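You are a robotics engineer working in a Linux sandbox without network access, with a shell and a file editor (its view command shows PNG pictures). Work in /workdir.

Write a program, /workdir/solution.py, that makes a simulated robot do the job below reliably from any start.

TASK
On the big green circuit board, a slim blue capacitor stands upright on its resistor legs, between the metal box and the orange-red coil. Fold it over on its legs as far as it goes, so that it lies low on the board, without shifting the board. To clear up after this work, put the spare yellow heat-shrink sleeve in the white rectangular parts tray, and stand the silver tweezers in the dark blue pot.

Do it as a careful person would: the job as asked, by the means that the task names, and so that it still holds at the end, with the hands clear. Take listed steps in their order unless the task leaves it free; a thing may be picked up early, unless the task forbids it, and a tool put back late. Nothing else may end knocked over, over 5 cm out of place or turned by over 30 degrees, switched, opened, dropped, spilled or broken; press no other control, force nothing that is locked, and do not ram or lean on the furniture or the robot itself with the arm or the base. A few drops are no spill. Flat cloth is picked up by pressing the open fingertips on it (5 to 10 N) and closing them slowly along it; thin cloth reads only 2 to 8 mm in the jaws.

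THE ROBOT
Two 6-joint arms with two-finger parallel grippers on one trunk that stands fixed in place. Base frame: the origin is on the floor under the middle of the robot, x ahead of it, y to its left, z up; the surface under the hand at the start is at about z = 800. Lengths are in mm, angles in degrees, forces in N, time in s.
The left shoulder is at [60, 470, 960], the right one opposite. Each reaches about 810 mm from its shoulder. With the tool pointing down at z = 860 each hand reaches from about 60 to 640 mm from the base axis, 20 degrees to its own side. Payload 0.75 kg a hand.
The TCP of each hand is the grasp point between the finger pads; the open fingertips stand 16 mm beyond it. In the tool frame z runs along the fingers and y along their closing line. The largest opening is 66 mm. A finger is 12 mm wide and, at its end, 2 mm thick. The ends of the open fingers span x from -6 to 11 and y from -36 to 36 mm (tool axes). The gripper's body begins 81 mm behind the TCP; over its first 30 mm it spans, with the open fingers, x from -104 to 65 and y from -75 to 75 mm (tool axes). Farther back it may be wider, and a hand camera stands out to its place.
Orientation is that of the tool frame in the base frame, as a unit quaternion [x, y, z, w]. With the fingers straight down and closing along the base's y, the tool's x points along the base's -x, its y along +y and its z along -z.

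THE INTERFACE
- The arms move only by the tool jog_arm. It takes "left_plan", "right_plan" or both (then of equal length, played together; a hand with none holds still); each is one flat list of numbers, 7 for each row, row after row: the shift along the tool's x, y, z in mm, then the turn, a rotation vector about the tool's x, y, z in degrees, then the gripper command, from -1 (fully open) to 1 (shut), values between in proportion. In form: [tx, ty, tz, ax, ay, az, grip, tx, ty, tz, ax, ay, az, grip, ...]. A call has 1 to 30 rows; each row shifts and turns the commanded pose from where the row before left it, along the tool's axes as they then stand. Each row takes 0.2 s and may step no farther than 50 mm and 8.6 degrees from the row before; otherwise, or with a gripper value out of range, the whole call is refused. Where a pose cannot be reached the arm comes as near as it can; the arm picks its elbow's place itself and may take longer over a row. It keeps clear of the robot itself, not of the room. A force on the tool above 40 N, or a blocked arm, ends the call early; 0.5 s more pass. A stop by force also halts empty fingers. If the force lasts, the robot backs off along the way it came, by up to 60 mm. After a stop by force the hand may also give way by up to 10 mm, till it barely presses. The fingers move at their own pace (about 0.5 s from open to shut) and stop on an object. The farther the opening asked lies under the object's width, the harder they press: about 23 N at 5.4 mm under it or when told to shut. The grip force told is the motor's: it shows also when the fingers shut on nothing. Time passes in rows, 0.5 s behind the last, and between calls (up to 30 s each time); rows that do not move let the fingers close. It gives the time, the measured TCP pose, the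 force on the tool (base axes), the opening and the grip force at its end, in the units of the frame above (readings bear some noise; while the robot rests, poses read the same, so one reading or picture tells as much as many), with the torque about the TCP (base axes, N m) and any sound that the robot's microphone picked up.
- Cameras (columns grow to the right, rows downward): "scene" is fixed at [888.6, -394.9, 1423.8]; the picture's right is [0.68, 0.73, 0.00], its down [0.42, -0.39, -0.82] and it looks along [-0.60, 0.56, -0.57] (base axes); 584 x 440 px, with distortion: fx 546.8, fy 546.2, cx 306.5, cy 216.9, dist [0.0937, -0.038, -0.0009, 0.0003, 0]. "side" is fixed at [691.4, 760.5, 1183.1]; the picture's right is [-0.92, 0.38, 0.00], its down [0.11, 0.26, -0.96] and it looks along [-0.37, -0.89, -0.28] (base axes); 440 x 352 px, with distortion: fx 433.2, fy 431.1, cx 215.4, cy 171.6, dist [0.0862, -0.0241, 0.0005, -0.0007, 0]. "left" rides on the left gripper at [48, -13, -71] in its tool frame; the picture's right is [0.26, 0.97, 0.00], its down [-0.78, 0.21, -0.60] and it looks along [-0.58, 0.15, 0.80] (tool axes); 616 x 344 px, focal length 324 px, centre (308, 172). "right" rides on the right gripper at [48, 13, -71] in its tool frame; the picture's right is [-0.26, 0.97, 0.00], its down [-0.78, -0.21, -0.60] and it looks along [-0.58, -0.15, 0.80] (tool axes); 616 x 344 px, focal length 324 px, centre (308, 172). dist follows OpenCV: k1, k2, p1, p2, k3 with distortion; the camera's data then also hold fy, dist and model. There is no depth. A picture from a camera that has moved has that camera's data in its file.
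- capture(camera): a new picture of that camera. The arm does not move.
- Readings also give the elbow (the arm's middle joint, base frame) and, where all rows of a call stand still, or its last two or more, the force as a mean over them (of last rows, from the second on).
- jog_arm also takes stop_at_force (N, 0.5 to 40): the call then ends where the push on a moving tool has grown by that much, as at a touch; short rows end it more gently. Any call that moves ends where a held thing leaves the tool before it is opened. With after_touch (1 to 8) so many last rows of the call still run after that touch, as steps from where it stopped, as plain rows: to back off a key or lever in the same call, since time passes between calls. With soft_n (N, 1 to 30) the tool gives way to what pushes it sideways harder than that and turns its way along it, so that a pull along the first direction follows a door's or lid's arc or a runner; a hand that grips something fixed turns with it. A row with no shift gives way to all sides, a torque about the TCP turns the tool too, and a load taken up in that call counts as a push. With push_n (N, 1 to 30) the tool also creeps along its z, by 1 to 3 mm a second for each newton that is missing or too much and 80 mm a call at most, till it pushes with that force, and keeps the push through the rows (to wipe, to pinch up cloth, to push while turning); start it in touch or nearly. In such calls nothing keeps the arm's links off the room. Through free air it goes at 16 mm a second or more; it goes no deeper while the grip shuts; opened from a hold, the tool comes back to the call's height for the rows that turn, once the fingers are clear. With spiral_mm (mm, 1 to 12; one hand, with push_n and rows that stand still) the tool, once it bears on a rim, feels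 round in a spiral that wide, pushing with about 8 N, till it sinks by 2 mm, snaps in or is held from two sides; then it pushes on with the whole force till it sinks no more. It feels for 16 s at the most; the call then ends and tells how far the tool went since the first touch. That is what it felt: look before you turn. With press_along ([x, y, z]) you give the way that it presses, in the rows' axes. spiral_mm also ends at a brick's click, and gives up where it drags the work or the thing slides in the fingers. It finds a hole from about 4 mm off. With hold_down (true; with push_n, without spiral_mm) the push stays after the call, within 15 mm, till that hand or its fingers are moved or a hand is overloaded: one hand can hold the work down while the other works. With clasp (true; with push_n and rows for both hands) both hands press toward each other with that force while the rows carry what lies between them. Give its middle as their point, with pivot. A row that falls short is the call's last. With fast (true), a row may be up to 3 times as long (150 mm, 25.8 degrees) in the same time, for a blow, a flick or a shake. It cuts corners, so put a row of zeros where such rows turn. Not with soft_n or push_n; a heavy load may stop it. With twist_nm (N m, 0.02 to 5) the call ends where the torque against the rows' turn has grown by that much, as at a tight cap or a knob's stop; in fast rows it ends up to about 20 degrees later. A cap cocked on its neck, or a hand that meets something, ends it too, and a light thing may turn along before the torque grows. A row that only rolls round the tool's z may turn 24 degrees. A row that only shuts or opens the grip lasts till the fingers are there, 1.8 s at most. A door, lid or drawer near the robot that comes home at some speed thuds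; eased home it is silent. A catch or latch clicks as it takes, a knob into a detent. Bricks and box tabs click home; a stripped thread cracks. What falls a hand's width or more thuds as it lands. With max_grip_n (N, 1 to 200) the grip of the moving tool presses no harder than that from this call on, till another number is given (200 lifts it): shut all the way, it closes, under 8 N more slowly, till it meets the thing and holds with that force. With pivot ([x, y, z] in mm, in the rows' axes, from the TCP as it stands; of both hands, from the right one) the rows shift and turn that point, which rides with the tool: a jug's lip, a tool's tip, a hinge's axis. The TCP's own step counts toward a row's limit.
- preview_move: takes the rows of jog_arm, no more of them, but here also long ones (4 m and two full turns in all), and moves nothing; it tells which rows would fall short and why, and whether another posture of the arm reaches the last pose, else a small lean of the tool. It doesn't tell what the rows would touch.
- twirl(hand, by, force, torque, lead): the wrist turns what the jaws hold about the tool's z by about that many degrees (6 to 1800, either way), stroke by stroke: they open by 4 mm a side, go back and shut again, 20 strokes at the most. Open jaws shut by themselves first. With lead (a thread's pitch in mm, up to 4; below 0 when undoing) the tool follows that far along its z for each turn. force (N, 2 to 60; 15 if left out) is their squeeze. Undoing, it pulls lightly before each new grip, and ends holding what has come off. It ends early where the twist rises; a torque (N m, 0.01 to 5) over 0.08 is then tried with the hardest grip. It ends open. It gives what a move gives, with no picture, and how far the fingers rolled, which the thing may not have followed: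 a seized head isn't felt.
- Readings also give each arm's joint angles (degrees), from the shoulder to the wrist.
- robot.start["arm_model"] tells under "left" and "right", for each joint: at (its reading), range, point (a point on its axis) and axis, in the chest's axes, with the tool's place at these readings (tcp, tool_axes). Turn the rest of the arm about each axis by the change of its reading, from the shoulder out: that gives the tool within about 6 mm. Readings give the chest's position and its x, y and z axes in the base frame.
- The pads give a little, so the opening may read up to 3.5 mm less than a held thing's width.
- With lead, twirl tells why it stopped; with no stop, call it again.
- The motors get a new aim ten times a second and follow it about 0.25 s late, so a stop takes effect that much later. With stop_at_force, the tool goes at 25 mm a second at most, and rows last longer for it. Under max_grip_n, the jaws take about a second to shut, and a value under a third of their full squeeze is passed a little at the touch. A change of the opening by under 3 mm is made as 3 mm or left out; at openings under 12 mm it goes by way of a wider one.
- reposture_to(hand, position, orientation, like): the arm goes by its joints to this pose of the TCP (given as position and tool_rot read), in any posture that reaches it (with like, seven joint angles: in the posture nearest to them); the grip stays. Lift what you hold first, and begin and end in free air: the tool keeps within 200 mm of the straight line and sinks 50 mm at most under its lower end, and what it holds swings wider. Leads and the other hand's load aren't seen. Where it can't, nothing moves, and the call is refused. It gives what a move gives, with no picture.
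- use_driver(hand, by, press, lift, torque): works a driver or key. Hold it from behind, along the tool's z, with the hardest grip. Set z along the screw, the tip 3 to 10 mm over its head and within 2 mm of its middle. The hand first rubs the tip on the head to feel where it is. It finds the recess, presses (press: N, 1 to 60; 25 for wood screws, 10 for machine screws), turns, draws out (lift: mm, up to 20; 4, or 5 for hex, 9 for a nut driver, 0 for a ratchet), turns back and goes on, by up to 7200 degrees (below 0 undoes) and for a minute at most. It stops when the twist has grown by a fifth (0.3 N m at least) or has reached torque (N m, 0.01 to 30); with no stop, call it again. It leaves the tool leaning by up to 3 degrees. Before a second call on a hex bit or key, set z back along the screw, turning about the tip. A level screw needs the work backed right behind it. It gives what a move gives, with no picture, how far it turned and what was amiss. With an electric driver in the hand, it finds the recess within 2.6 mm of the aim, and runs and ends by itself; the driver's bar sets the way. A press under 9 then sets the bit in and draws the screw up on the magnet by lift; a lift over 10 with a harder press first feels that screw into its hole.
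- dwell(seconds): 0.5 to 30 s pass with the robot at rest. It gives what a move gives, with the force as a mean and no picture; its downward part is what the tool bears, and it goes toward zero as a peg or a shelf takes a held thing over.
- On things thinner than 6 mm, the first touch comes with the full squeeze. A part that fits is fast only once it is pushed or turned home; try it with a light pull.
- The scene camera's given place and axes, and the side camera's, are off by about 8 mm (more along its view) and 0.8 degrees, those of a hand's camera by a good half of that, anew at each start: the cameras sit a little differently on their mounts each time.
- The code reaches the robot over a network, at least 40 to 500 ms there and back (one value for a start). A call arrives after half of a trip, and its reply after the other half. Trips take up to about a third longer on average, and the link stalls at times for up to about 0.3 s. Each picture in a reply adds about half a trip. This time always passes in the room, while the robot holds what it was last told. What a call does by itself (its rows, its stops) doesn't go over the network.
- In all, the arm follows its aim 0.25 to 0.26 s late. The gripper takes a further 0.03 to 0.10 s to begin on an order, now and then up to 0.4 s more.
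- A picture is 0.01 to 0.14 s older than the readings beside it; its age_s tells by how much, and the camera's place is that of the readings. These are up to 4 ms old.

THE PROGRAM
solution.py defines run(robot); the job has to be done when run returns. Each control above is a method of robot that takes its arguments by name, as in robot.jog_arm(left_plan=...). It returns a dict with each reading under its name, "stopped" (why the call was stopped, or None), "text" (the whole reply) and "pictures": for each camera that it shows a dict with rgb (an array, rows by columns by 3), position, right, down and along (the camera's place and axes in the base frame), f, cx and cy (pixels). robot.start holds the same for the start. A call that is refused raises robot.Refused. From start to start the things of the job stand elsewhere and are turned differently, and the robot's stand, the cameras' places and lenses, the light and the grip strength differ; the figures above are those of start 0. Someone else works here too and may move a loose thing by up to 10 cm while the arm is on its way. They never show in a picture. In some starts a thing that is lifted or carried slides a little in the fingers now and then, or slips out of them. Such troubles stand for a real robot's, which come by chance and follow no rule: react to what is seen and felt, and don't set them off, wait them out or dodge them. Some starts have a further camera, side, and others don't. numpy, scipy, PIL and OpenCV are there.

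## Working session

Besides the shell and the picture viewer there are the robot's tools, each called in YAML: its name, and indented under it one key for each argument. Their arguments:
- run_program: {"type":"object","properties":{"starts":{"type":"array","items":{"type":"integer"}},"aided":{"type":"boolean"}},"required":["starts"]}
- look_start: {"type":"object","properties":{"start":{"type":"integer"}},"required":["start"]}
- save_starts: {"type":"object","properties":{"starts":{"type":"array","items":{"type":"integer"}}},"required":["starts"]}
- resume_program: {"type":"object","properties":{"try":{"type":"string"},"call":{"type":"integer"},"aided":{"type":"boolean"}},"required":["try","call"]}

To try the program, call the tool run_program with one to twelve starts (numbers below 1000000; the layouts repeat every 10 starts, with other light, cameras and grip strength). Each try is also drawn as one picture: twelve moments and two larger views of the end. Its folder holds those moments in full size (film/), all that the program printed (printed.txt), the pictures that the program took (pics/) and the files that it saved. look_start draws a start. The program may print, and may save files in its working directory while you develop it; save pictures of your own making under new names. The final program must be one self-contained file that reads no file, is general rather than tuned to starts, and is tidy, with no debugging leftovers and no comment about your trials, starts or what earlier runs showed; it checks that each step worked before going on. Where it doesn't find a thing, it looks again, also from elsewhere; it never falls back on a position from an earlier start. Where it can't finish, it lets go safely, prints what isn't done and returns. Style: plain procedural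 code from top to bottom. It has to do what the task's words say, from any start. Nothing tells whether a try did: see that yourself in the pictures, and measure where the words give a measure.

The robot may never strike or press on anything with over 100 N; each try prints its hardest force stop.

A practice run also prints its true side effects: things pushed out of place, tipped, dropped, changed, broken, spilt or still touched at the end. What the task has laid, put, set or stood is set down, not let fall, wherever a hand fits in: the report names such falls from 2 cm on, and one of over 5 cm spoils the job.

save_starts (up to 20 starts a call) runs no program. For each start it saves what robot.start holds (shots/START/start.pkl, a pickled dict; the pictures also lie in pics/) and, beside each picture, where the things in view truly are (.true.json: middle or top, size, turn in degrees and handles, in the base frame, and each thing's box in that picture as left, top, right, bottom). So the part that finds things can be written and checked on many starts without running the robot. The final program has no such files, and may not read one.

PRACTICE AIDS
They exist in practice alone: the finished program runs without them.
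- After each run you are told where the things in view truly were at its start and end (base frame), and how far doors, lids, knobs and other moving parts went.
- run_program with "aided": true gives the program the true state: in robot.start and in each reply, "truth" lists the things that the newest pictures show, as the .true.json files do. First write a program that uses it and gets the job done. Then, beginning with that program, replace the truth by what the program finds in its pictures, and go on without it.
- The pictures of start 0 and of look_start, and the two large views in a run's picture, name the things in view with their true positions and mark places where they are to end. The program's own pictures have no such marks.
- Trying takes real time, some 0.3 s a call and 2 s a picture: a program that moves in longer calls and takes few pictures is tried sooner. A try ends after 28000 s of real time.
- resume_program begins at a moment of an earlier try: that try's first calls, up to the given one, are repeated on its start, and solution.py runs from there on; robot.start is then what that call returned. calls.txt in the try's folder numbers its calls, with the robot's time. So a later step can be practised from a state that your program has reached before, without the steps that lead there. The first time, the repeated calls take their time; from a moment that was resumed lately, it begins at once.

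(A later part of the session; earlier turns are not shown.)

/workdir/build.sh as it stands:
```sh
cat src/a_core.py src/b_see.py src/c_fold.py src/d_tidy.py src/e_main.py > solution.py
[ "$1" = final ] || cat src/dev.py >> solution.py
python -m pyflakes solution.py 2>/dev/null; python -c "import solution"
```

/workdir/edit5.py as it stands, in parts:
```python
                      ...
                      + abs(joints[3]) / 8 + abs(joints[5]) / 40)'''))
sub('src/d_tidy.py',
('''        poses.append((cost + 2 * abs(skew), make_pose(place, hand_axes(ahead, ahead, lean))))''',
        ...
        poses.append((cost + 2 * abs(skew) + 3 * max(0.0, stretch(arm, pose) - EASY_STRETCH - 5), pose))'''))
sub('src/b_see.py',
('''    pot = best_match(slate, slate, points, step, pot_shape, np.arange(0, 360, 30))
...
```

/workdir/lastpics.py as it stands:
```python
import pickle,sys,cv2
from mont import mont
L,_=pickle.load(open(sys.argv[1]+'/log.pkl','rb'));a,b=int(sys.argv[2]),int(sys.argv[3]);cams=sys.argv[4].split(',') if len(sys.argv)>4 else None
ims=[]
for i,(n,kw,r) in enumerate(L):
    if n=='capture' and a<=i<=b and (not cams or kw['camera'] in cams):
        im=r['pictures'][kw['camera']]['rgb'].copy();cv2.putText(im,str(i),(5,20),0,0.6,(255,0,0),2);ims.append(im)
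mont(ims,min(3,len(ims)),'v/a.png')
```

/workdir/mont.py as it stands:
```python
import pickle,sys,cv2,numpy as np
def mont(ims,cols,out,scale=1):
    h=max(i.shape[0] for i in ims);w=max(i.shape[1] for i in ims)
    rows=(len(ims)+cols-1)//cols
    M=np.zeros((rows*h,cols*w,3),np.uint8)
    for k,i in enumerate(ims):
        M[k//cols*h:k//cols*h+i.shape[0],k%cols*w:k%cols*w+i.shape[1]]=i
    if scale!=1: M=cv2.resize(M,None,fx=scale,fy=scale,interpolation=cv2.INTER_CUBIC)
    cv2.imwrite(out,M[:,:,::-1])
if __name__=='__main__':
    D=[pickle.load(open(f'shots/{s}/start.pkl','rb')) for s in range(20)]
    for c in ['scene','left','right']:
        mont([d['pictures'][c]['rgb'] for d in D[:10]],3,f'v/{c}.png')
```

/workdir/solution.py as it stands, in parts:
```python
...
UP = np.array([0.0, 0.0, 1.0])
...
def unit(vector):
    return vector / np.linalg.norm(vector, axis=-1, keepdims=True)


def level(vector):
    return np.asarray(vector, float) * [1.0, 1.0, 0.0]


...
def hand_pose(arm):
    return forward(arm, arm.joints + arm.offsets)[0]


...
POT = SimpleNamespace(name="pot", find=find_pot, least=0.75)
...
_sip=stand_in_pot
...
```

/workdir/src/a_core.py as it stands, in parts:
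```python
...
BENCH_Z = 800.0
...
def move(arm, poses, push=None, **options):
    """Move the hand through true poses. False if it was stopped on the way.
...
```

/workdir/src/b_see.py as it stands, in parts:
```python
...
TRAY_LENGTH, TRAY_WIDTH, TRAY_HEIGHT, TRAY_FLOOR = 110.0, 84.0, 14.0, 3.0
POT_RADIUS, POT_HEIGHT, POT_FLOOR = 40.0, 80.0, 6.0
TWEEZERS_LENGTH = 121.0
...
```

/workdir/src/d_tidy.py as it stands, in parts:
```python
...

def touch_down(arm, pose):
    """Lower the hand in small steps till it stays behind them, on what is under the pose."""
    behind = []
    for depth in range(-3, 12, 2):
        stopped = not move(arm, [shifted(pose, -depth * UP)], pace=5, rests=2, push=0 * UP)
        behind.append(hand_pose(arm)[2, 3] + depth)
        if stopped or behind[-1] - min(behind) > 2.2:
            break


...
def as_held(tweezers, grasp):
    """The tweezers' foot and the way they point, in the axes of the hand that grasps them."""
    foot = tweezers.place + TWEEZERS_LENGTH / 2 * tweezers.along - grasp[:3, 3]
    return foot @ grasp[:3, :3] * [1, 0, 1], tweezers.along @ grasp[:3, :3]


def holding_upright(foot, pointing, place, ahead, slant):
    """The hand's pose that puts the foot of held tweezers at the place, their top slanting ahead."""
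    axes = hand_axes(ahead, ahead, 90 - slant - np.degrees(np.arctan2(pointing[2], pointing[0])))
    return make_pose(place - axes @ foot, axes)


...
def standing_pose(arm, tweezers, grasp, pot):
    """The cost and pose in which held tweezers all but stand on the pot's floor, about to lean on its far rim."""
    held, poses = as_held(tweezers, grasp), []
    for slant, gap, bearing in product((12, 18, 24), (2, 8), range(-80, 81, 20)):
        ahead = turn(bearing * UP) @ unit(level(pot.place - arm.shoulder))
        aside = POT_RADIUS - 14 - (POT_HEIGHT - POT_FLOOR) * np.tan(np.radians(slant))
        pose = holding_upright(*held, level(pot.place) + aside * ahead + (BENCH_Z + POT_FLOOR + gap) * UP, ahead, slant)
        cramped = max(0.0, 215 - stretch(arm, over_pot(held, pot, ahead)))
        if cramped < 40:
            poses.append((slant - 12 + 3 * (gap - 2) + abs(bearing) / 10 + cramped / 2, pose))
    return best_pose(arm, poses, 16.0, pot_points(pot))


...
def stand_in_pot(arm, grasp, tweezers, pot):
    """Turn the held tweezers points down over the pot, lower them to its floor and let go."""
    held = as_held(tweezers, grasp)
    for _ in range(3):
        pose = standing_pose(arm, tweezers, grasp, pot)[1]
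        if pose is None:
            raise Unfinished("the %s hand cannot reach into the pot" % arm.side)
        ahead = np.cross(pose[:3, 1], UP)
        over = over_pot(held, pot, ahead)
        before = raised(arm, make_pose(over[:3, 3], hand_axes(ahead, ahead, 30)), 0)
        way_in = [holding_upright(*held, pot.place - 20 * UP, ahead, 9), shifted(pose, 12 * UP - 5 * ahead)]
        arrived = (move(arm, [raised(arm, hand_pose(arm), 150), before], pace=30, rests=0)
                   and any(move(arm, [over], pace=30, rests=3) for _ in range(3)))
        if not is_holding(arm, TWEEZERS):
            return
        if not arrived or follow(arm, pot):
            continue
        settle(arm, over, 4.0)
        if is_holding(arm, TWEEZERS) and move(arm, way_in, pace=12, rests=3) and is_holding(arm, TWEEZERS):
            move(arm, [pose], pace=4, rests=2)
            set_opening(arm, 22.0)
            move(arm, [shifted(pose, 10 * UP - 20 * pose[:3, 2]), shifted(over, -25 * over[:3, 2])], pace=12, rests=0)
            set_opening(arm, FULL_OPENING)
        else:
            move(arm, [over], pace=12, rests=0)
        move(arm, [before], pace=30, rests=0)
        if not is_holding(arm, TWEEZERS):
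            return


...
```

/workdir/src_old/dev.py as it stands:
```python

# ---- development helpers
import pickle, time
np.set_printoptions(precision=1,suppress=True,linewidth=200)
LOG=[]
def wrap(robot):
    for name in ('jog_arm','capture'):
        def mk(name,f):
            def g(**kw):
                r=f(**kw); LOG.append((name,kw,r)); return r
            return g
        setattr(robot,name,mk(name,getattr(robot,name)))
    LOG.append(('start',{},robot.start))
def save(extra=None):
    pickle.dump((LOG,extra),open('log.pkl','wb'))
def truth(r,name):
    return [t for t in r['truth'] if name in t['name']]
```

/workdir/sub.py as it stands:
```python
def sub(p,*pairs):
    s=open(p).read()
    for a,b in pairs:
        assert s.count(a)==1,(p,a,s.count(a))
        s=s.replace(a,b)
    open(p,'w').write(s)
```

run_program:
  starts: [12,19,17,15]
  aided: true

```text
start 12: the program ran to its end; ended at 463 s after 183 calls; force stops 0; side effects: none; picture: runs/037_start12/film.png
truly, at the start (base frame, mm): upright blue capacitor middle [663.0, 111.0, 824.0], turned to -0.0 degrees (shut 0.0, open 68.0); wide heat-shrink sleeve middle [410.0, 220.0, 803.0], turned -90.0 degrees; white parts tray top [380.0, 100.0, 803.0], turned -90.0 degrees; curved tweezers middle [403.0, -45.0, 801.0], turned 18.0 degrees; tool pot middle [406.0, -245.0, 840.0], turned -177.0 degrees; tweezers leaf middle [404.0, -45.0, 805.0], turned to 5.0 degrees (shut 5.0, open 0.0); cement resistor middle [362.0, 100.0, 806.0], turned -96.0 degrees; cement resistor middle [386.0, 100.0, 806.0], turned -82.0 degrees; white parts tray middle [380.0, 100.0, 807.0], turned -90.0 degrees; one-amp ceramic fuse middle [416.0, 116.0, 806.0], turned -90.0 degrees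; two-amp ceramic fuse middle [410.0, 86.0, 806.0], turned -70.0 degrees; wide heat-shrink sleeve middle [534.0, -122.0, 805.0], turned -80.0 degrees; thin heat-shrink sleeve middle [538.0, -52.0, 803.0], turned -70.0 degrees; processor chip middle [599.0, -42.0, 811.0], turned -90.0 degrees; solid-core audio wire middle [580.0, -172.0, 803.0], turned -90.0 degrees; board power switch middle [612.0, -94.0, 816.0], slid to 0.0 (shut 0.0, open 6.0)
truly, at the end (base frame, mm): upright blue capacitor middle [680.0, 111.0, 813.0], turned to 68.0 degrees (shut 0.0, open 68.0); wide heat-shrink sleeve middle [348.0, 113.0, 806.0], turned 163.0 degrees; white parts tray top [380.0, 100.0, 803.0], turned -90.0 degrees; curved tweezers middle [415.0, -241.0, 851.0], turned 16.0 degrees; tool pot middle [406.0, -245.0, 840.0], turned -177.0 degrees; tweezers leaf middle [413.0, -242.0, 854.0], turned to 5.0 degrees (shut 5.0, open 0.0); iron cord middle [599.0, -450.0, 806.0]; test cartridge middle [546.0, -290.0, 809.0], turned -90.0 degrees; block battery middle [593.0, -616.0, 808.0], turned 105.0 degrees; flux brush middle [559.0, 345.0, 807.0], turned -28.0 degrees; red test lead middle [546.0, -738.0, 806.0]; wand cable middle [648.0, 539.0, 807.0]; block battery middle [668.0, -585.0, 808.0], turned 80.0 degrees; soldering iron middle [722.0, -470.0, 840.0], turned -90.0 degrees; solvent dish middle [650.0, 385.0, 815.0], turned -90.0 degrees; black test lead middle [579.0, -750.0, 809.0]
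truly, parts that move: upright blue capacitor turns from 0 (shut) to 68 (open) degrees: -0 at the start, -0 to 68 on the way, 68 at the end; tweezers leaf turns from 5 (shut) to 0 (open) degrees: 5 at the start, 5 to 5 on the way, 5 at the end; board power switch slides from 0 (shut) to 6 (open) mm: 0 at the start, 0 to 0.1 on the way, 0 at the end; phase trimmer wheel turns from -130 (shut) to 130 (open) degrees: -0 at the start, -0 to -0 on the way, -0 at the end; hue trimmer wheel turns from -130 (shut) to 130 (open) degrees: -0 at the start, -0 to -0 on the way, -0 at the end; channel switch slides from 0 (shut) to 5 (open) mm: 0 at the start, 0 to 0 on the way, 0 at the end; reset button slides from 0 (shut) to 2 (open) mm: -0 at the start, -0 to -0 on the way, -0 at the end
40 rest True [0.1 0.  3.3]
48 behind True [ 0.9 -0.2  2. ]
50 end [-7. -3. -5.]
62 angle 68.5 (68.0, [663.0, 107.0])
Done: fold the capacitor over
87 down 0.1 [ 0.4  0.3 13.8]
89 picked True 6.2 ('z 800.1', array([-0.1,  1.5]), 0)
96 down -1.0 [ 1.6  0.3 10.4]
Done: put the sleeve in the tray
116 unfinished the left hand is badly placed for the tweezers and the pot
127 handier namespace(place=array([387., -42., 802.]), along=array([-0.9,  0.4,  0. ]), length=121.0, width=10.0)
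140 down -0.0 [-14.5 -20.6   5. ]
142 picked True 8.5 ('z 799.9', array([5.3, 1.3]), 0)
149 down 1.5 [ 0.3 -0.1  7.6]
170 down 2.5 [-5.3 -5.5  1.7]
172 picked True 8.1 ('z 802.4', array([ 9.9, -3.2]), 24)
183 in pot True [415.0, -241.0, 851.0]
Done: stand the tweezers in the pot

start 19: the program ran to its end; ended at 389 s after 166 calls; force stops 0; side effects: none; picture: runs/037_start19/film.png
truly, at the start (base frame, mm): upright blue capacitor middle [663.0, 161.0, 824.0], turned to -0.0 degrees (shut 0.0, open 68.0); wide heat-shrink sleeve middle [410.0, 270.0, 803.0], turned -90.0 degrees; white parts tray top [380.0, 150.0, 803.0], turned -90.0 degrees; curved tweezers middle [471.0, 101.0, 801.0], turned -95.0 degrees; tool pot middle [434.0, -123.0, 840.0], turned 92.0 degrees; cement resistor middle [362.0, 150.0, 806.0], turned -96.0 degrees; cement resistor middle [386.0, 150.0, 806.0], turned -82.0 degrees; white parts tray middle [380.0, 150.0, 807.0], turned -90.0 degrees; one-amp ceramic fuse middle [416.0, 166.0, 806.0], turned -90.0 degrees; two-amp ceramic fuse middle [410.0, 136.0, 806.0], turned -70.0 degrees; tweezers leaf middle [471.0, 101.0, 805.0], turned to 5.0 degrees (shut 5.0, open 0.0); thin heat-shrink sleeve middle [516.0, -32.0, 803.0], turned -125.0 degrees; fine heat-shrink sleeve middle [510.0, -2.0, 803.0], turned -15.0 degrees; wide heat-shrink sleeve middle [534.0, -72.0, 805.0], turned -80.0 degrees; video chip middle [609.0, 172.0, 811.0], turned -90.0 degrees; thin heat-shrink sleeve middle [538.0, -2.0, 803.0], turned -70.0 degrees
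truly, at the end (base frame, mm): upright blue capacitor middle [679.0, 160.0, 813.0], turned to 68.0 degrees (shut 0.0, open 68.0); wide heat-shrink sleeve middle [348.0, 166.0, 806.0], turned 162.0 degrees; white parts tray top [382.0, 150.0, 803.0], turned -90.0 degrees; curved tweezers middle [445.0, -127.0, 849.0], turned -77.0 degrees; tool pot middle [434.0, -123.0, 840.0], turned 92.0 degrees; flux brush middle [559.0, 395.0, 807.0], turned -28.0 degrees; iron cord middle [599.0, -400.0, 806.0]; block battery middle [593.0, -566.0, 808.0], turned 105.0 degrees; red test lead middle [546.0, -688.0, 806.0]; cement resistor middle [364.0, 150.0, 806.0], turned -96.0 degrees; cement resistor middle [388.0, 150.0, 806.0], turned -82.0 degrees; white parts tray middle [382.0, 150.0, 807.0], turned -90.0 degrees; test cartridge middle [546.0, -240.0, 809.0], turned -90.0 degrees; solvent dish middle [650.0, 435.0, 815.0], turned -90.0 degrees; tweezers leaf middle [441.0, -128.0, 850.0], turned to 5.0 degrees (shut 5.0, open 0.0); black test lead middle [579.0, -700.0, 809.0]
truly, parts that move: upright blue capacitor turns from 0 (shut) to 68 (open) degrees: -0 at the start, -0 to 68 on the way, 68 at the end; tweezers leaf turns from 5 (shut) to 0 (open) degrees: 5 at the start, 4.6 to 5 on the way, 5 at the end; phase trimmer wheel turns from -130 (shut) to 130 (open) degrees: -0 at the start, -0 to -0 on the way, -0 at the end; hue trimmer wheel turns from -130 (shut) to 130 (open) degrees: -0 at the start, -0 to -0 on the way, -0 at the end; channel switch slides from 0 (shut) to 5 (open) mm: 0 at the start, 0 to 0.1 on the way, 0.1 at the end; board power switch slides from 0 (shut) to 6 (open) mm: 0 at the start, 0 to 0 on the way, 0 at the end; reset button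 slides from 0 (shut) to 2 (open) mm: -0 at the start, -0 to -0 on the way, -0 at the end
40 rest True [-0.7 -2.   1.2]
47 behind True [ 1.7 -1.4  2.7]
49 end [-7.3 -3.3 -5.8]
60 angle 68.0 (68.0, [662.0, 156.0])
Done: fold the capacitor over
85 down -0.4 [-1.1  0.5 14. ]
87 picked True 6.2 ('z 799.6', array([-0.2, -1.9]), 0)
93 down -1.1 [-7.4  7.2  8.4]
Done: put the sleeve in the tray
114 handier namespace(place=array([394.,  65., 802.]), along=array([1. , 0.1, 0. ]), length=121.0, width=10.0)
125 down 0.1 [ 4.9 -3.2 10.4]
127 picked True 8.2 ('z 800.3', array([-1.3, -7.9]), 0)
132 down 0.7 [-0.4  1.1  8.6]
153 down 2.8 [-6.7 10.1 11.7]
155 picked True 8.1 ('z 802.8', array([-11.6,  -0.5]), 24)
166 in pot True [445.0, -127.0, 849.0]
Done: stand the tweezers in the pot

start 17: the program ran to its end; ended at 442 s after 184 calls; force stops 0; side effects: none; picture: runs/037_start17/film.png
truly, at the start (base frame, mm): upright blue capacitor middle [663.0, 111.0, 824.0], turned to -0.0 degrees (shut 0.0, open 68.0); wide heat-shrink sleeve middle [410.0, 220.0, 803.0], turned -90.0 degrees; white parts tray top [380.0, 100.0, 803.0], turned -90.0 degrees; curved tweezers middle [299.0, 35.0, 801.0], turned 91.0 degrees; tool pot middle [348.0, -247.0, 840.0], turned 53.0 degrees; tweezers leaf middle [299.0, 35.0, 805.0], turned to 5.0 degrees (shut 5.0, open 0.0); cement resistor middle [362.0, 100.0, 806.0], turned -96.0 degrees; cement resistor middle [386.0, 100.0, 806.0], turned -82.0 degrees; white parts tray middle [380.0, 100.0, 807.0], turned -90.0 degrees; one-amp ceramic fuse middle [416.0, 116.0, 806.0], turned -90.0 degrees; two-amp ceramic fuse middle [410.0, 86.0, 806.0], turned -70.0 degrees; wide heat-shrink sleeve middle [534.0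, -122.0, 805.0], turned -80.0 degrees; thin heat-shrink sleeve middle [538.0, -52.0, 803.0], turned -70.0 degrees; solid-core audio wire middle [580.0, -172.0, 803.0], turned -90.0 degrees; processor chip middle [599.0, -42.0, 811.0], turned -90.0 degrees; video chip middle [609.0, 122.0, 811.0], turned -90.0 degrees
truly, at the end (base frame, mm): upright blue capacitor middle [680.0, 110.0, 813.0], turned to 68.0 degrees (shut 0.0, open 68.0); wide heat-shrink sleeve middle [345.0, 114.0, 806.0], turned 162.0 degrees; white parts tray top [377.0, 99.0, 803.0], turned -90.0 degrees; curved tweezers middle [353.0, -242.0, 848.0], turned 20.0 degrees; tool pot middle [348.0, -247.0, 840.0], turned 53.0 degrees; tweezers leaf middle [354.0, -246.0, 848.0], turned to 5.0 degrees (shut 5.0, open 0.0); iron cord middle [599.0, -450.0, 806.0]; test cartridge middle [545.0, -291.0, 809.0], turned -90.0 degrees; flux brush middle [559.0, 345.0, 807.0], turned -28.0 degrees; block battery middle [593.0, -616.0, 808.0], turned 105.0 degrees; wand cable middle [648.0, 539.0, 807.0]; solvent dish middle [650.0, 385.0, 815.0], turned -90.0 degrees; red test lead middle [546.0, -738.0, 806.0]; soldering iron middle [722.0, -470.0, 840.0], turned -90.0 degrees; block battery middle [668.0, -585.0, 808.0], turned 80.0 degrees
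truly, parts that move: upright blue capacitor turns from 0 (shut) to 68 (open) degrees: -0 at the start, -0 to 68 on the way, 68 at the end; tweezers leaf turns from 5 (shut) to 0 (open) degrees: 5 at the start, 4.6 to 5 on the way, 5 at the end; phase trimmer wheel turns from -130 (shut) to 130 (open) degrees: -0 at the start, -0 to -0 on the way, -0 at the end; hue trimmer wheel turns from -130 (shut) to 130 (open) degrees: -0 at the start, -0 to -0 on the way, -0 at the end; channel switch slides from 0 (shut) to 5 (open) mm: 0 at the start, 0 to 0 on the way, 0 at the end; board power switch slides from 0 (shut) to 6 (open) mm: 0 at the start, 0 to 0.1 on the way, 0.1 at the end; reset button slides from 0 (shut) to 2 (open) mm: -0 at the start, -0 to -0 on the way, -0 at the end
40 rest True [-1.2  0.1  2.8]
48 behind True [ 0.2 -1.   2.1]
50 end [-7.8 -3.3 -6.8]
62 angle 69.0 (68.0, [662.0, 106.0])
Done: fold the capacitor over
87 down -0.7 [ 1.  -1.1 12.7]
89 picked True 6.5 ('z 799.3', array([0.7, 2. ]), 0)
99 down -3.4 [ 6.7 -7.3 13.4]
Done: put the sleeve in the tray
121 handier namespace(place=array([289., -18., 802.]), along=array([ 0.6, -0.8,  0. ]), length=121.0, width=10.0)
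133 down -1.7 [ 0.   0.2 10. ]
135 picked True 8.5 ('z 798.3', array([2.5, 8.7]), 0)
141 down -0.1 [ 4.3 -8.  11.3]
152 unfinished the left hand is badly placed for the tweezers and the pot
171 down 2.0 [-0.2  5.9 12.9]
173 picked True 8.5 ('z 802.0', array([-7.7,  8.4]), 24)
184 in pot True [353.0, -242.0, 848.0]
Done: stand the tweezers in the pot

start 15: the program ran to its end; ended at 309 s after 141 calls; force stops 0; side effects: none; picture: runs/037_start15/film.png
truly, at the start (base frame, mm): upright blue capacitor middle [663.0, 161.0, 824.0], turned to -0.0 degrees (shut 0.0, open 68.0); wide heat-shrink sleeve middle [410.0, 270.0, 803.0], turned -90.0 degrees; white parts tray top [380.0, 150.0, 803.0], turned -90.0 degrees; curved tweezers middle [361.0, -8.0, 801.0], turned 171.0 degrees; tool pot middle [328.0, -119.0, 840.0], turned -137.0 degrees; cement resistor middle [362.0, 150.0, 806.0], turned -96.0 degrees; cement resistor middle [386.0, 150.0, 806.0], turned -82.0 degrees; white parts tray middle [380.0, 150.0, 807.0], turned -90.0 degrees; one-amp ceramic fuse middle [416.0, 166.0, 806.0], turned -90.0 degrees; tweezers leaf middle [362.0, -8.0, 805.0], turned to 5.0 degrees (shut 5.0, open 0.0); two-amp ceramic fuse middle [410.0, 136.0, 806.0], turned -70.0 degrees; thin heat-shrink sleeve middle [516.0, -32.0, 803.0], turned -125.0 degrees; wide heat-shrink sleeve middle [534.0, -72.0, 805.0], turned -80.0 degrees; video chip middle [609.0, 172.0, 811.0], turned -90.0 degrees; thin heat-shrink sleeve middle [538.0, -2.0, 803.0], turned -70.0 degrees; flux brush middle [559.0, 395.0, 807.0], turned -28.0 degrees
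truly, at the end (base frame, mm): upright blue capacitor middle [680.0, 161.0, 813.0], turned to 68.0 degrees (shut 0.0, open 68.0); wide heat-shrink sleeve middle [348.0, 136.0, 806.0], turned -172.0 degrees; white parts tray top [383.0, 149.0, 803.0], turned -90.0 degrees; curved tweezers middle [329.0, -129.0, 851.0], turned -76.0 degrees; tool pot middle [328.0, -119.0, 840.0], turned -137.0 degrees; flux brush middle [559.0, 395.0, 807.0], turned -28.0 degrees; block battery middle [593.0, -565.0, 808.0], turned 105.0 degrees; iron cord middle [599.0, -400.0, 806.0]; red test lead middle [547.0, -688.0, 806.0]; one-amp ceramic fuse middle [419.0, 165.0, 806.0], turned -93.0 degrees; tweezers leaf middle [327.0, -127.0, 853.0], turned to 5.0 degrees (shut 5.0, open 0.0); cement resistor middle [365.0, 149.0, 806.0], turned -96.0 degrees; test cartridge middle [546.0, -240.0, 809.0], turned -90.0 degrees; cement resistor middle [389.0, 149.0, 806.0], turned -81.0 degrees; white parts tray middle [383.0, 149.0, 807.0], turned -90.0 degrees; solvent dish middle [650.0, 435.0, 815.0], turned -90.0 degrees
truly, parts that move: upright blue capacitor turns from 0 (shut) to 68 (open) degrees: -0 at the start, -0 to 68 on the way, 68 at the end; tweezers leaf turns from 5 (shut) to 0 (open) degrees: 5 at the start, 5 to 5 on the way, 5 at the end; phase trimmer wheel turns from -130 (shut) to 130 (open) degrees: -0 at the start, -0 to -0 on the way, -0 at the end; hue trimmer wheel turns from -130 (shut) to 130 (open) degrees: -0 at the start, -0 to -0 on the way, -0 at the end; channel switch slides from 0 (shut) to 5 (open) mm: 0 at the start, 0 to 0.1 on the way, 0.1 at the end; board power switch slides from 0 (shut) to 6 (open) mm: 0 at the start, 0 to 0.1 on the way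, 0.1 at the end; reset button slides from 0 (shut) to 2 (open) mm: -0 at the start, -0 to -0 on the way, -0 at the end
40 rest True [1.4 0.4 4. ]
47 behind True [ 0.8 -0.1  1.9]
49 end [-4.5 -2.3 -2.7]
60 angle 67.0 (68.0, [663.0, 157.0])
Done: fold the capacitor over
85 down 0.4 [ 0.9  0.7 15.8]
87 picked True 6.2 ('z 800.1', array([-0.1,  3.9]), 0)
97 down -3.0 [-0.6  0.1 12.3]
Done: put the sleeve in the tray
127 down 0.5 [-1.8  1.9 10.9]
129 picked True 8.3 ('z 800.6', array([-10.7,   1.7]), 24)
141 in pot True [329.0, -129.0, 851.0]
Done: stand the tweezers in the pot
```

```bash
cd /workdir && ls runs/037_start15 && cat > mkexp.py <<'EOF'
import sys,pickle,base64,zlib,os
run=sys.argv[1]
raw=open(run+'/state.pkl','rb').read();print('call',pickle.loads(raw)[0])
os.system('sh build.sh')
open('solution.py','a').write('\nSTATE=%r\n'%base64.b64encode(zlib.compress(raw))+open('src/exp2.py').read()+'\n'+' '.join(sys.argv[2:])+'\n')
EOF
cat > src/exp2.py <<'EOF'
import base64,zlib
def show(robot,tag,ahead=None):
    T=robot.capture(camera='scene')['truth']+robot.capture(camera=ARM.side)['truth']
    t=[t for t in T if 'curved' in t['name']];p=[t for t in T if 'pot' in t['name']]
    if t and p:
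        d=np.array(t[0]['centre'])-p[0]['centre']
        print(tag,'radial %.0f lateral %.0f'%(d@ahead,d@np.cross(UP,ahead)),'z',t[0]['centre'][2],'tilt',t[0]['tilt'],'yaw',t[0]['yaw'],t[0]['foot_top_z'],p[0]['centre'][:2],'op',ARM.opening)
_so=set_opening
def set_opening(arm,opening,*a,**k):
    global AHEAD
    inpot=hand_pose(arm)[2,3]>860 and 5<opening<40 and arm.grip>0.9
    if inpot:
        AHEAD=unit(level(np.cross(hand_pose(arm)[:3,1],UP)));show(arm.robot,'before',AHEAD)
    r=_so(arm,opening,*a,**k)
    if inpot: show(arm.robot,'opened',AHEAD)
    return r
def job(robot):
    global ARM
    _,a,b,grasp,tw,pot=pickle.loads(zlib.decompress(base64.b64decode(STATE)))
    a,b,tw,pot=(SimpleNamespace(**o) for o in (a,b,tw,pot))
    a.robot=b.robot=robot;a.other,b.other=b,a;pot.kind=POT;ARM=a
    _sip(a,grasp,tw,pot)
    show(robot,'away',AHEAD)
    robot.dwell(seconds=30)
    show(robot,'later',AHEAD)
EOF
python mkexp.py runs/037_start15; sed -n 125,132p runs/037_start15/calls.txt | cut -c1-100
```

```text
calls.txt
film
film.png
log.pkl
pics
printed.txt
seen.pkl
solution.py
state.pkl
call 128
125 270.2 s jog_arm
126 271.4 s jog_arm
127 272.7 s jog_arm
128 274.5 s jog_arm
129 280.4 s jog_arm
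130 282.9 s jog_arm
131 283.1 s capture
132 284.9 s jog_arm
```

resume_program:
  try: "runs/037_start15"
  call: 128
  aided: true

```text
start 15: the program ran to its end; ended at 329 s after 18 calls; force stops 0; side effects: none; picture: runs/038_start15/film.png
truly, at the start (base frame, mm): upright blue capacitor middle [663.0, 161.0, 824.0], turned to -0.0 degrees (shut 0.0, open 68.0); wide heat-shrink sleeve middle [410.0, 270.0, 803.0], turned -90.0 degrees; white parts tray top [380.0, 150.0, 803.0], turned -90.0 degrees; curved tweezers middle [361.0, -8.0, 801.0], turned 171.0 degrees; tool pot middle [328.0, -119.0, 840.0], turned -137.0 degrees; cement resistor middle [362.0, 150.0, 806.0], turned -96.0 degrees; cement resistor middle [386.0, 150.0, 806.0], turned -82.0 degrees; white parts tray middle [380.0, 150.0, 807.0], turned -90.0 degrees; one-amp ceramic fuse middle [416.0, 166.0, 806.0], turned -90.0 degrees; tweezers leaf middle [362.0, -8.0, 805.0], turned to 5.0 degrees (shut 5.0, open 0.0); two-amp ceramic fuse middle [410.0, 136.0, 806.0], turned -70.0 degrees; thin heat-shrink sleeve middle [516.0, -32.0, 803.0], turned -125.0 degrees; wide heat-shrink sleeve middle [534.0, -72.0, 805.0], turned -80.0 degrees; video chip middle [609.0, 172.0, 811.0], turned -90.0 degrees; thin heat-shrink sleeve middle [538.0, -2.0, 803.0], turned -70.0 degrees; flux brush middle [559.0, 395.0, 807.0], turned -28.0 degrees
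truly, at the end (base frame, mm): upright blue capacitor middle [680.0, 161.0, 813.0], turned to 68.0 degrees (shut 0.0, open 68.0); wide heat-shrink sleeve middle [348.0, 136.0, 806.0], turned -172.0 degrees; white parts tray top [383.0, 149.0, 803.0], turned -90.0 degrees; curved tweezers middle [337.0, -127.0, 854.0], turned -93.0 degrees; tool pot middle [328.0, -119.0, 840.0], turned -137.0 degrees; tweezers leaf middle [337.0, -129.0, 851.0], turned to 5.0 degrees (shut 5.0, open 0.0); wide heat-shrink sleeve middle [534.0, -72.0, 805.0], turned -80.0 degrees; thin heat-shrink sleeve middle [538.0, -2.0, 803.0], turned -70.0 degrees; two-amp ceramic fuse middle [413.0, 135.0, 806.0], turned -67.0 degrees; cement resistor middle [365.0, 149.0, 806.0], turned -96.0 degrees; solid-core audio wire middle [580.0, -122.0, 803.0], turned -90.0 degrees; test cartridge middle [546.0, -240.0, 809.0], turned -90.0 degrees; cement resistor middle [389.0, 149.0, 806.0], turned -81.0 degrees; white parts tray middle [383.0, 149.0, 807.0], turned -90.0 degrees; one-amp ceramic fuse middle [419.0, 165.0, 806.0], turned -93.0 degrees; board power switch middle [612.0, -44.0, 816.0], slid to 0.1 (shut 0.0, open 6.0)
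truly, parts that move: upright blue capacitor turns from 0 (shut) to 68 (open) degrees: -0 at the start, -0 to 68 on the way, 68 at the end; tweezers leaf turns from 5 (shut) to 0 (open) degrees: 5 at the start, 5 to 5 on the way, 5 at the end; phase trimmer wheel turns from -130 (shut) to 130 (open) degrees: -0 at the start, -0 to -0 on the way, -0 at the end; hue trimmer wheel turns from -130 (shut) to 130 (open) degrees: -0 at the start, -0 to -0 on the way, -0 at the end; channel switch slides from 0 (shut) to 5 (open) mm: 0 at the start, 0 to 0.1 on the way, 0.1 at the end; board power switch slides from 0 (shut) to 6 (open) mm: 0 at the start, 0 to 0.1 on the way, 0.1 at the end; reset button slides from 0 (shut) to 2 (open) mm: -0 at the start, -0 to -0 on the way, -0 at the end
before radial 17 lateral 1 z 868.0 tilt 65 yaw -65.0 [813.0, 923.0] [328.0, -119.0] op 8.2
opened radial 11 lateral 5 z 854.0 tilt 134 yaw -93.0 [810.0, 898.0] [328.0, -119.0] op 22.1
away radial 11 lateral 5 z 854.0 tilt 134 yaw -93.0 [810.0, 898.0] [328.0, -119.0] op 65.8
later radial 11 lateral 5 z 854.0 tilt 134 yaw -93.0 [810.0, 898.0] [328.0, -119.0] op 65.8
```

```bash
cd /workdir && cat > edit6.py <<'EOF'
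from sub import sub
sub('src/d_tidy.py',
('''    for slant, gap, bearing in product((12, 18, 24), (2, 8), range(-80, 81, 20)):''','''    for slant, bearing in product((10, 16, 22), range(-80, 81, 20)):'''),
('''(BENCH_Z + POT_FLOOR + gap) * UP, ahead, slant)''','''(BENCH_Z + POT_FLOOR) * UP, ahead, slant)'''),
('''slant - 12 + 3 * (gap - 2) + abs(bearing) / 10 + cramped / 2''','''4 * (slant - 10) + abs(bearing) / 10 + cramped / 2'''),
('''            move(arm, [pose], pace=4, rests=2)
''','''            touch_down(arm, pose)
'''))
sub('src/b_see.py',('POT_FLOOR = 40.0, 80.0, 6.0','POT_FLOOR = 40.0, 80.0, 5.0'))
EOF
python edit6.py; python t44.py;  python mkexp.py runs/037_start15
```

```text
0 l 33 26 at -11 lean 24 [  89  -29   46 -103] [46  0 63  0] [66  0 19  0] [64  0 11  0] [72  0 18  0] 0.6s tilt 56 gap -1 room 52 3
0 r 32 27 at -11 lean 24 [ 61 -26  65 -94] [86  0 48  0] [113   0   1   0] [114   0 -12   0] [116   0   3   0] 0.3s tilt 56 gap -1 room 52 3
1 l 36 31 at -11 lean 24 [ 78 -28  61 -81] [ 48  13  65 -26] [ 80  56  27 -68] [ 80  73  22 -87] [ 84  57  28 -70] 0.4s tilt 56 gap -1 room 18 3
1 r 28 22 at -11 lean 24 [  79  -26   48 -111] [95  0 45  0] [120   0  -1   0] [121   0 -15   0] [123   0   1   0] 0.4s tilt 56 gap -1 room 18 4
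2 left no grasp
2 right inf no stand
3 l 34 30 at -11 lean 24 [ 60 -21  83 -54] [77  0 51  0] [105   0   4   0] [106   0  -9   0] [109   0   4   0] 0.3s tilt 56 gap -1 room 35 3
3 r 37 31 at -11 lean 24 [  94  -15   31 -151] [ 48  13  65 -26] [ 82  58  27 -70] [ 82  77  22 -91] [ 87  59  28 -72] 0.6s tilt 56 gap -1 room 35 4
4 l 38 31 at -11 lean 24 [ 110  -27   27 -128] [ 71 -14  56  29] [ 99 -70  25  84] [100  84 -22 -67] [102 -69  27  84] 0.3s tilt 56 gap -1 room 20 4
4 right no grasp
5 l 36 30 at -11 lean 24 [  78  -27   50 -107] [ 47 -13  65  26] [ 77 -54  28  66] [ 77 -70  23  84] [ 82 -56  29  68] 0.5s tilt 56 gap -1 room 12 3
5 r 24 19 at -11 lean 24 [ 73 -27  60 -91] [107   0  42   0] [131   0  -2   0] [133   0 -21   0] [134   0   0   0] 0.4s tilt 56 gap -1 room 12 3
6 left inf no stand
6 r 25 19 at -11 lean 24 [ 96  18  30 144] [112   0  41   0] [135   0  -3   0] [137   0 -22   0] [137   0   1   0] 0.4s tilt 56 gap -1 room 19 4
7 left inf no stand
7 right no grasp
8 left inf no stand
8 r 26 20 at -11 lean 24 [ 97  18  30 143] [101   0  43   0] [126   0  -2   0] [127   0 -18   0] [128   0   1   0] 0.4s tilt 56 gap -1 room 52 3
9 left inf no stand
9 right no grasp
call 128
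```

resume_program:
  try: "runs/037_start15"
  call: 128
  aided: true

```text
start 15: the program ran to its end; ended at 334 s after 21 calls; force stops 0; side effects: none; picture: runs/039_start15/film.png
truly, at the start (base frame, mm): upright blue capacitor middle [663.0, 161.0, 824.0], turned to -0.0 degrees (shut 0.0, open 68.0); wide heat-shrink sleeve middle [410.0, 270.0, 803.0], turned -90.0 degrees; white parts tray top [380.0, 150.0, 803.0], turned -90.0 degrees; curved tweezers middle [361.0, -8.0, 801.0], turned 171.0 degrees; tool pot middle [328.0, -119.0, 840.0], turned -137.0 degrees; cement resistor middle [362.0, 150.0, 806.0], turned -96.0 degrees; cement resistor middle [386.0, 150.0, 806.0], turned -82.0 degrees; white parts tray middle [380.0, 150.0, 807.0], turned -90.0 degrees; one-amp ceramic fuse middle [416.0, 166.0, 806.0], turned -90.0 degrees; tweezers leaf middle [362.0, -8.0, 805.0], turned to 5.0 degrees (shut 5.0, open 0.0); two-amp ceramic fuse middle [410.0, 136.0, 806.0], turned -70.0 degrees; thin heat-shrink sleeve middle [516.0, -32.0, 803.0], turned -125.0 degrees; wide heat-shrink sleeve middle [534.0, -72.0, 805.0], turned -80.0 degrees; video chip middle [609.0, 172.0, 811.0], turned -90.0 degrees; thin heat-shrink sleeve middle [538.0, -2.0, 803.0], turned -70.0 degrees; flux brush middle [559.0, 395.0, 807.0], turned -28.0 degrees
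truly, at the end (base frame, mm): upright blue capacitor middle [680.0, 161.0, 813.0], turned to 68.0 degrees (shut 0.0, open 68.0); wide heat-shrink sleeve middle [348.0, 136.0, 806.0], turned -172.0 degrees; white parts tray top [383.0, 149.0, 803.0], turned -90.0 degrees; curved tweezers middle [339.0, -123.0, 849.0], turned -77.0 degrees; tool pot middle [328.0, -119.0, 840.0], turned -137.0 degrees; tweezers leaf middle [335.0, -124.0, 850.0], turned to 5.0 degrees (shut 5.0, open 0.0); thin heat-shrink sleeve middle [516.0, -32.0, 803.0], turned -125.0 degrees; wide heat-shrink sleeve middle [534.0, -72.0, 805.0], turned -80.0 degrees; fine heat-shrink sleeve middle [510.0, -2.0, 803.0], turned -15.0 degrees; thin heat-shrink sleeve middle [538.0, -2.0, 803.0], turned -70.0 degrees; two-amp ceramic fuse middle [413.0, 135.0, 806.0], turned -67.0 degrees; cement resistor middle [365.0, 149.0, 806.0], turned -96.0 degrees; cement resistor middle [389.0, 149.0, 806.0], turned -81.0 degrees; white parts tray middle [383.0, 149.0, 807.0], turned -90.0 degrees; solid-core audio wire middle [580.0, -122.0, 803.0], turned -90.0 degrees; test cartridge middle [546.0, -240.0, 809.0], turned -90.0 degrees
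truly, parts that move: upright blue capacitor turns from 0 (shut) to 68 (open) degrees: -0 at the start, -0 to 68 on the way, 68 at the end; tweezers leaf turns from 5 (shut) to 0 (open) degrees: 5 at the start, 5 to 5 on the way, 5 at the end; board power switch slides from 0 (shut) to 6 (open) mm: 0.1 at the start, 0.1 to 0.1 on the way, 0.1 at the end
9 down -6.6 [-4.3 11.   6.6]
before radial 22 lateral 4 z 864.0 tilt 78 yaw -43.0 [804.0, 923.0] [328.0, -119.0] op 8.2
opened radial 11 lateral 5 z 849.0 tilt 84 yaw -77.0 [798.0, 901.0] [328.0, -119.0] op 22.1
away radial 11 lateral 5 z 849.0 tilt 84 yaw -77.0 [798.0, 901.0] [328.0, -119.0] op 65.8
later radial 11 lateral 5 z 849.0 tilt 84 yaw -77.0 [798.0, 901.0] [328.0, -119.0] op 65.8
```

```bash
cd /workdir && python lastpics.py runs/039_start15 0 15 left,scene
```

```text
(no output)
```

View /workdir/v/a.png

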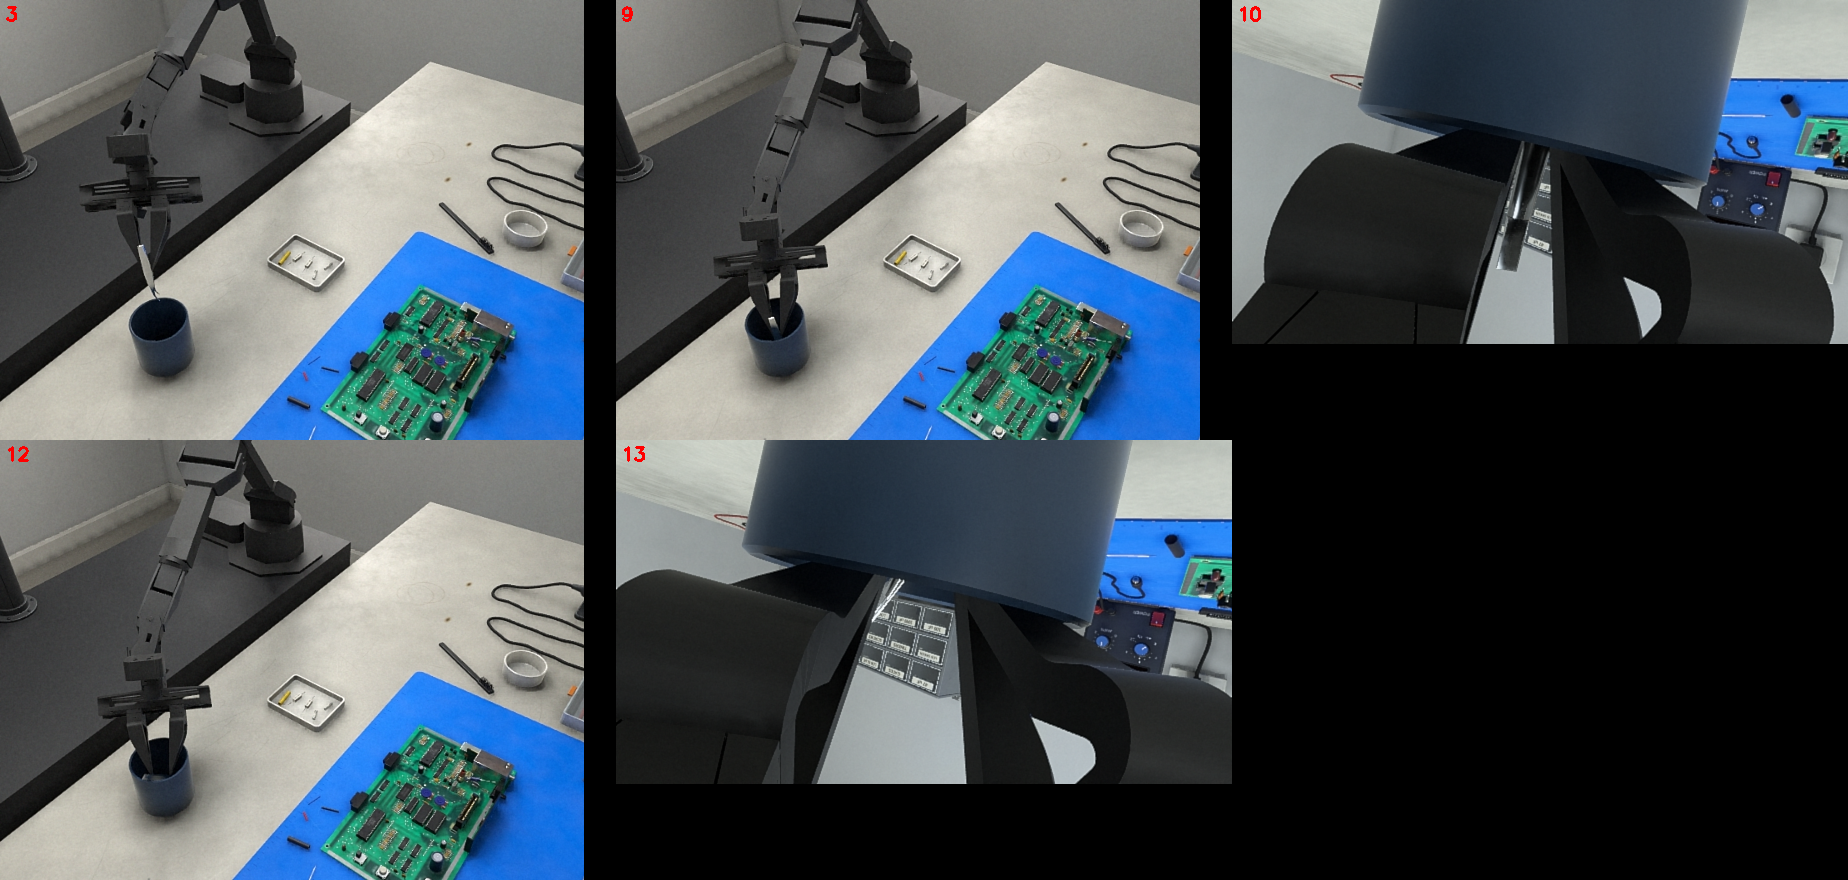

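```bash
cd /workdir && cat >> src/exp2.py <<'EOF'
SLANT,MARGIN,STEPS=20,14,(22,)
def standing_pose(arm, tweezers, grasp, pot):
    ahead = unit(level(pot.place - arm.shoulder))
    aside = POT_RADIUS - MARGIN - (POT_HEIGHT - POT_FLOOR) * np.tan(np.radians(SLANT))
    return 0,holding_upright(*as_held(tweezers, grasp), level(pot.place) + aside * ahead + (BENCH_Z + POT_FLOOR) * UP, ahead, SLANT)
_so1=_so
def _so(arm,opening,*a,**k):
    if opening==22:
        for o in STEPS: r=_so1(arm,o,*a,**k)
        return r
    return _so1(arm,opening,*a,**k)
EOF
python mkexp.py runs/037_start15 "SLANT,MARGIN,STEPS=20,7,(13,)"
```

```text
call 128
```

resume_program:
  try: "runs/037_start15"
  call: 128
  aided: true

```text
start 15: the program ran to its end; ended at 333 s after 21 calls; force stops 0; side effects: none; picture: runs/040_start15/film.png
truly, at the start (base frame, mm): upright blue capacitor middle [663.0, 161.0, 824.0], turned to -0.0 degrees (shut 0.0, open 68.0); wide heat-shrink sleeve middle [410.0, 270.0, 803.0], turned -90.0 degrees; white parts tray top [380.0, 150.0, 803.0], turned -90.0 degrees; curved tweezers middle [361.0, -8.0, 801.0], turned 171.0 degrees; tool pot middle [328.0, -119.0, 840.0], turned -137.0 degrees; cement resistor middle [362.0, 150.0, 806.0], turned -96.0 degrees; cement resistor middle [386.0, 150.0, 806.0], turned -82.0 degrees; white parts tray middle [380.0, 150.0, 807.0], turned -90.0 degrees; one-amp ceramic fuse middle [416.0, 166.0, 806.0], turned -90.0 degrees; tweezers leaf middle [362.0, -8.0, 805.0], turned to 5.0 degrees (shut 5.0, open 0.0); two-amp ceramic fuse middle [410.0, 136.0, 806.0], turned -70.0 degrees; thin heat-shrink sleeve middle [516.0, -32.0, 803.0], turned -125.0 degrees; wide heat-shrink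 sleeve middle [534.0, -72.0, 805.0], turned -80.0 degrees; video chip middle [609.0, 172.0, 811.0], turned -90.0 degrees; thin heat-shrink sleeve middle [538.0, -2.0, 803.0], turned -70.0 degrees; flux brush middle [559.0, 395.0, 807.0], turned -28.0 degrees
truly, at the end (base frame, mm): upright blue capacitor middle [680.0, 161.0, 813.0], turned to 68.0 degrees (shut 0.0, open 68.0); wide heat-shrink sleeve middle [348.0, 136.0, 806.0], turned -172.0 degrees; white parts tray top [383.0, 149.0, 803.0], turned -90.0 degrees; curved tweezers middle [335.0, -127.0, 851.0], turned -69.0 degrees; tool pot middle [328.0, -119.0, 840.0], turned -137.0 degrees; tweezers leaf middle [334.0, -125.0, 854.0], turned to 5.0 degrees (shut 5.0, open 0.0); wide heat-shrink sleeve middle [534.0, -72.0, 805.0], turned -80.0 degrees; thin heat-shrink sleeve middle [538.0, -2.0, 803.0], turned -70.0 degrees; two-amp ceramic fuse middle [413.0, 135.0, 806.0], turned -67.0 degrees; cement resistor middle [365.0, 149.0, 806.0], turned -96.0 degrees; solid-core audio wire middle [580.0, -122.0, 803.0], turned -90.0 degrees; test cartridge middle [546.0, -240.0, 809.0], turned -90.0 degrees; cement resistor middle [389.0, 149.0, 806.0], turned -81.0 degrees; white parts tray middle [383.0, 149.0, 807.0], turned -90.0 degrees; one-amp ceramic fuse middle [419.0, 165.0, 806.0], turned -93.0 degrees; board power switch middle [612.0, -44.0, 816.0], slid to 0.1 (shut 0.0, open 6.0)
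truly, parts that move: upright blue capacitor turns from 0 (shut) to 68 (open) degrees: -0 at the start, -0 to 68 on the way, 68 at the end; tweezers leaf turns from 5 (shut) to 0 (open) degrees: 5 at the start, 5 to 5 on the way, 5 at the end; board power switch slides from 0 (shut) to 6 (open) mm: 0.1 at the start, 0.1 to 0.1 on the way, 0.1 at the end
9 down -5.0 [-3.   9.6  4.1]
before radial 24 lateral 2 z 862.0 tilt 66 yaw -64.0 [806.0, 918.0] [328.0, -119.0] op 8.2
opened radial 10 lateral 3 z 851.0 tilt 50 yaw -69.0 [804.0, 898.0] [328.0, -119.0] op 13.1
away radial 10 lateral 3 z 851.0 tilt 50 yaw -69.0 [804.0, 898.0] [328.0, -119.0] op 65.8
later radial 10 lateral 3 z 851.0 tilt 50 yaw -69.0 [804.0, 898.0] [328.0, -119.0] op 65.8
```

```bash
cd /workdir && python mkexp.py runs/037_start15 "SLANT,MARGIN,STEPS=5,9,(13,)"
```

```text
call 128
```

resume_program:
  try: "runs/037_start15"
  call: 128
  aided: true

```text
start 15: the program ran to its end; ended at 335 s after 21 calls; force stops 0; side effects: none; picture: runs/041_start15/film.png
truly, at the start (base frame, mm): upright blue capacitor middle [663.0, 161.0, 824.0], turned to -0.0 degrees (shut 0.0, open 68.0); wide heat-shrink sleeve middle [410.0, 270.0, 803.0], turned -90.0 degrees; white parts tray top [380.0, 150.0, 803.0], turned -90.0 degrees; curved tweezers middle [361.0, -8.0, 801.0], turned 171.0 degrees; tool pot middle [328.0, -119.0, 840.0], turned -137.0 degrees; cement resistor middle [362.0, 150.0, 806.0], turned -96.0 degrees; cement resistor middle [386.0, 150.0, 806.0], turned -82.0 degrees; white parts tray middle [380.0, 150.0, 807.0], turned -90.0 degrees; one-amp ceramic fuse middle [416.0, 166.0, 806.0], turned -90.0 degrees; tweezers leaf middle [362.0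, -8.0, 805.0], turned to 5.0 degrees (shut 5.0, open 0.0); two-amp ceramic fuse middle [410.0, 136.0, 806.0], turned -70.0 degrees; thin heat-shrink sleeve middle [516.0, -32.0, 803.0], turned -125.0 degrees; wide heat-shrink sleeve middle [534.0, -72.0, 805.0], turned -80.0 degrees; video chip middle [609.0, 172.0, 811.0], turned -90.0 degrees; thin heat-shrink sleeve middle [538.0, -2.0, 803.0], turned -70.0 degrees; flux brush middle [559.0, 395.0, 807.0], turned -28.0 degrees
truly, at the end (base frame, mm): upright blue capacitor middle [680.0, 161.0, 813.0], turned to 68.0 degrees (shut 0.0, open 68.0); wide heat-shrink sleeve middle [348.0, 136.0, 806.0], turned -172.0 degrees; white parts tray top [383.0, 149.0, 803.0], turned -90.0 degrees; curved tweezers middle [339.0, -129.0, 850.0], turned -110.0 degrees; tool pot middle [329.0, -118.0, 840.0], turned -137.0 degrees; tweezers leaf middle [335.0, -128.0, 850.0], turned to 5.0 degrees (shut 5.0, open 0.0); wide heat-shrink sleeve middle [534.0, -72.0, 805.0], turned -80.0 degrees; thin heat-shrink sleeve middle [538.0, -2.0, 803.0], turned -70.0 degrees; two-amp ceramic fuse middle [413.0, 135.0, 806.0], turned -67.0 degrees; cement resistor middle [365.0, 149.0, 806.0], turned -96.0 degrees; solid-core audio wire middle [580.0, -122.0, 803.0], turned -90.0 degrees; test cartridge middle [546.0, -240.0, 809.0], turned -90.0 degrees; cement resistor middle [389.0, 149.0, 806.0], turned -81.0 degrees; white parts tray middle [383.0, 149.0, 807.0], turned -90.0 degrees; one-amp ceramic fuse middle [419.0, 165.0, 806.0], turned -93.0 degrees; board power switch middle [612.0, -44.0, 816.0], slid to 0.1 (shut 0.0, open 6.0)
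truly, parts that move: upright blue capacitor turns from 0 (shut) to 68 (open) degrees: -0 at the start, -0 to 68 on the way, 68 at the end; tweezers leaf turns from 5 (shut) to 0 (open) degrees: 5 at the start, 4.8 to 5 on the way, 5 at the end; board power switch slides from 0 (shut) to 6 (open) mm: 0.1 at the start, 0.1 to 0.1 on the way, 0.1 at the end
9 down -7.0 [-7.4 12.8  5.3]
before radial 27 lateral 3 z 864.0 tilt 81 yaw -62.0 [804.0, 924.0] [328.0, -119.0] op 8.2
opened radial 23 lateral 2 z 856.0 tilt 64 yaw -94.0 [802.0, 911.0] [329.0, -118.0] op 13.1
away radial 14 lateral 4 z 850.0 tilt 92 yaw -110.0 [798.0, 902.0] [329.0, -118.0] op 65.8
later radial 14 lateral 4 z 850.0 tilt 92 yaw -110.0 [798.0, 902.0] [329.0, -118.0] op 65.8
```

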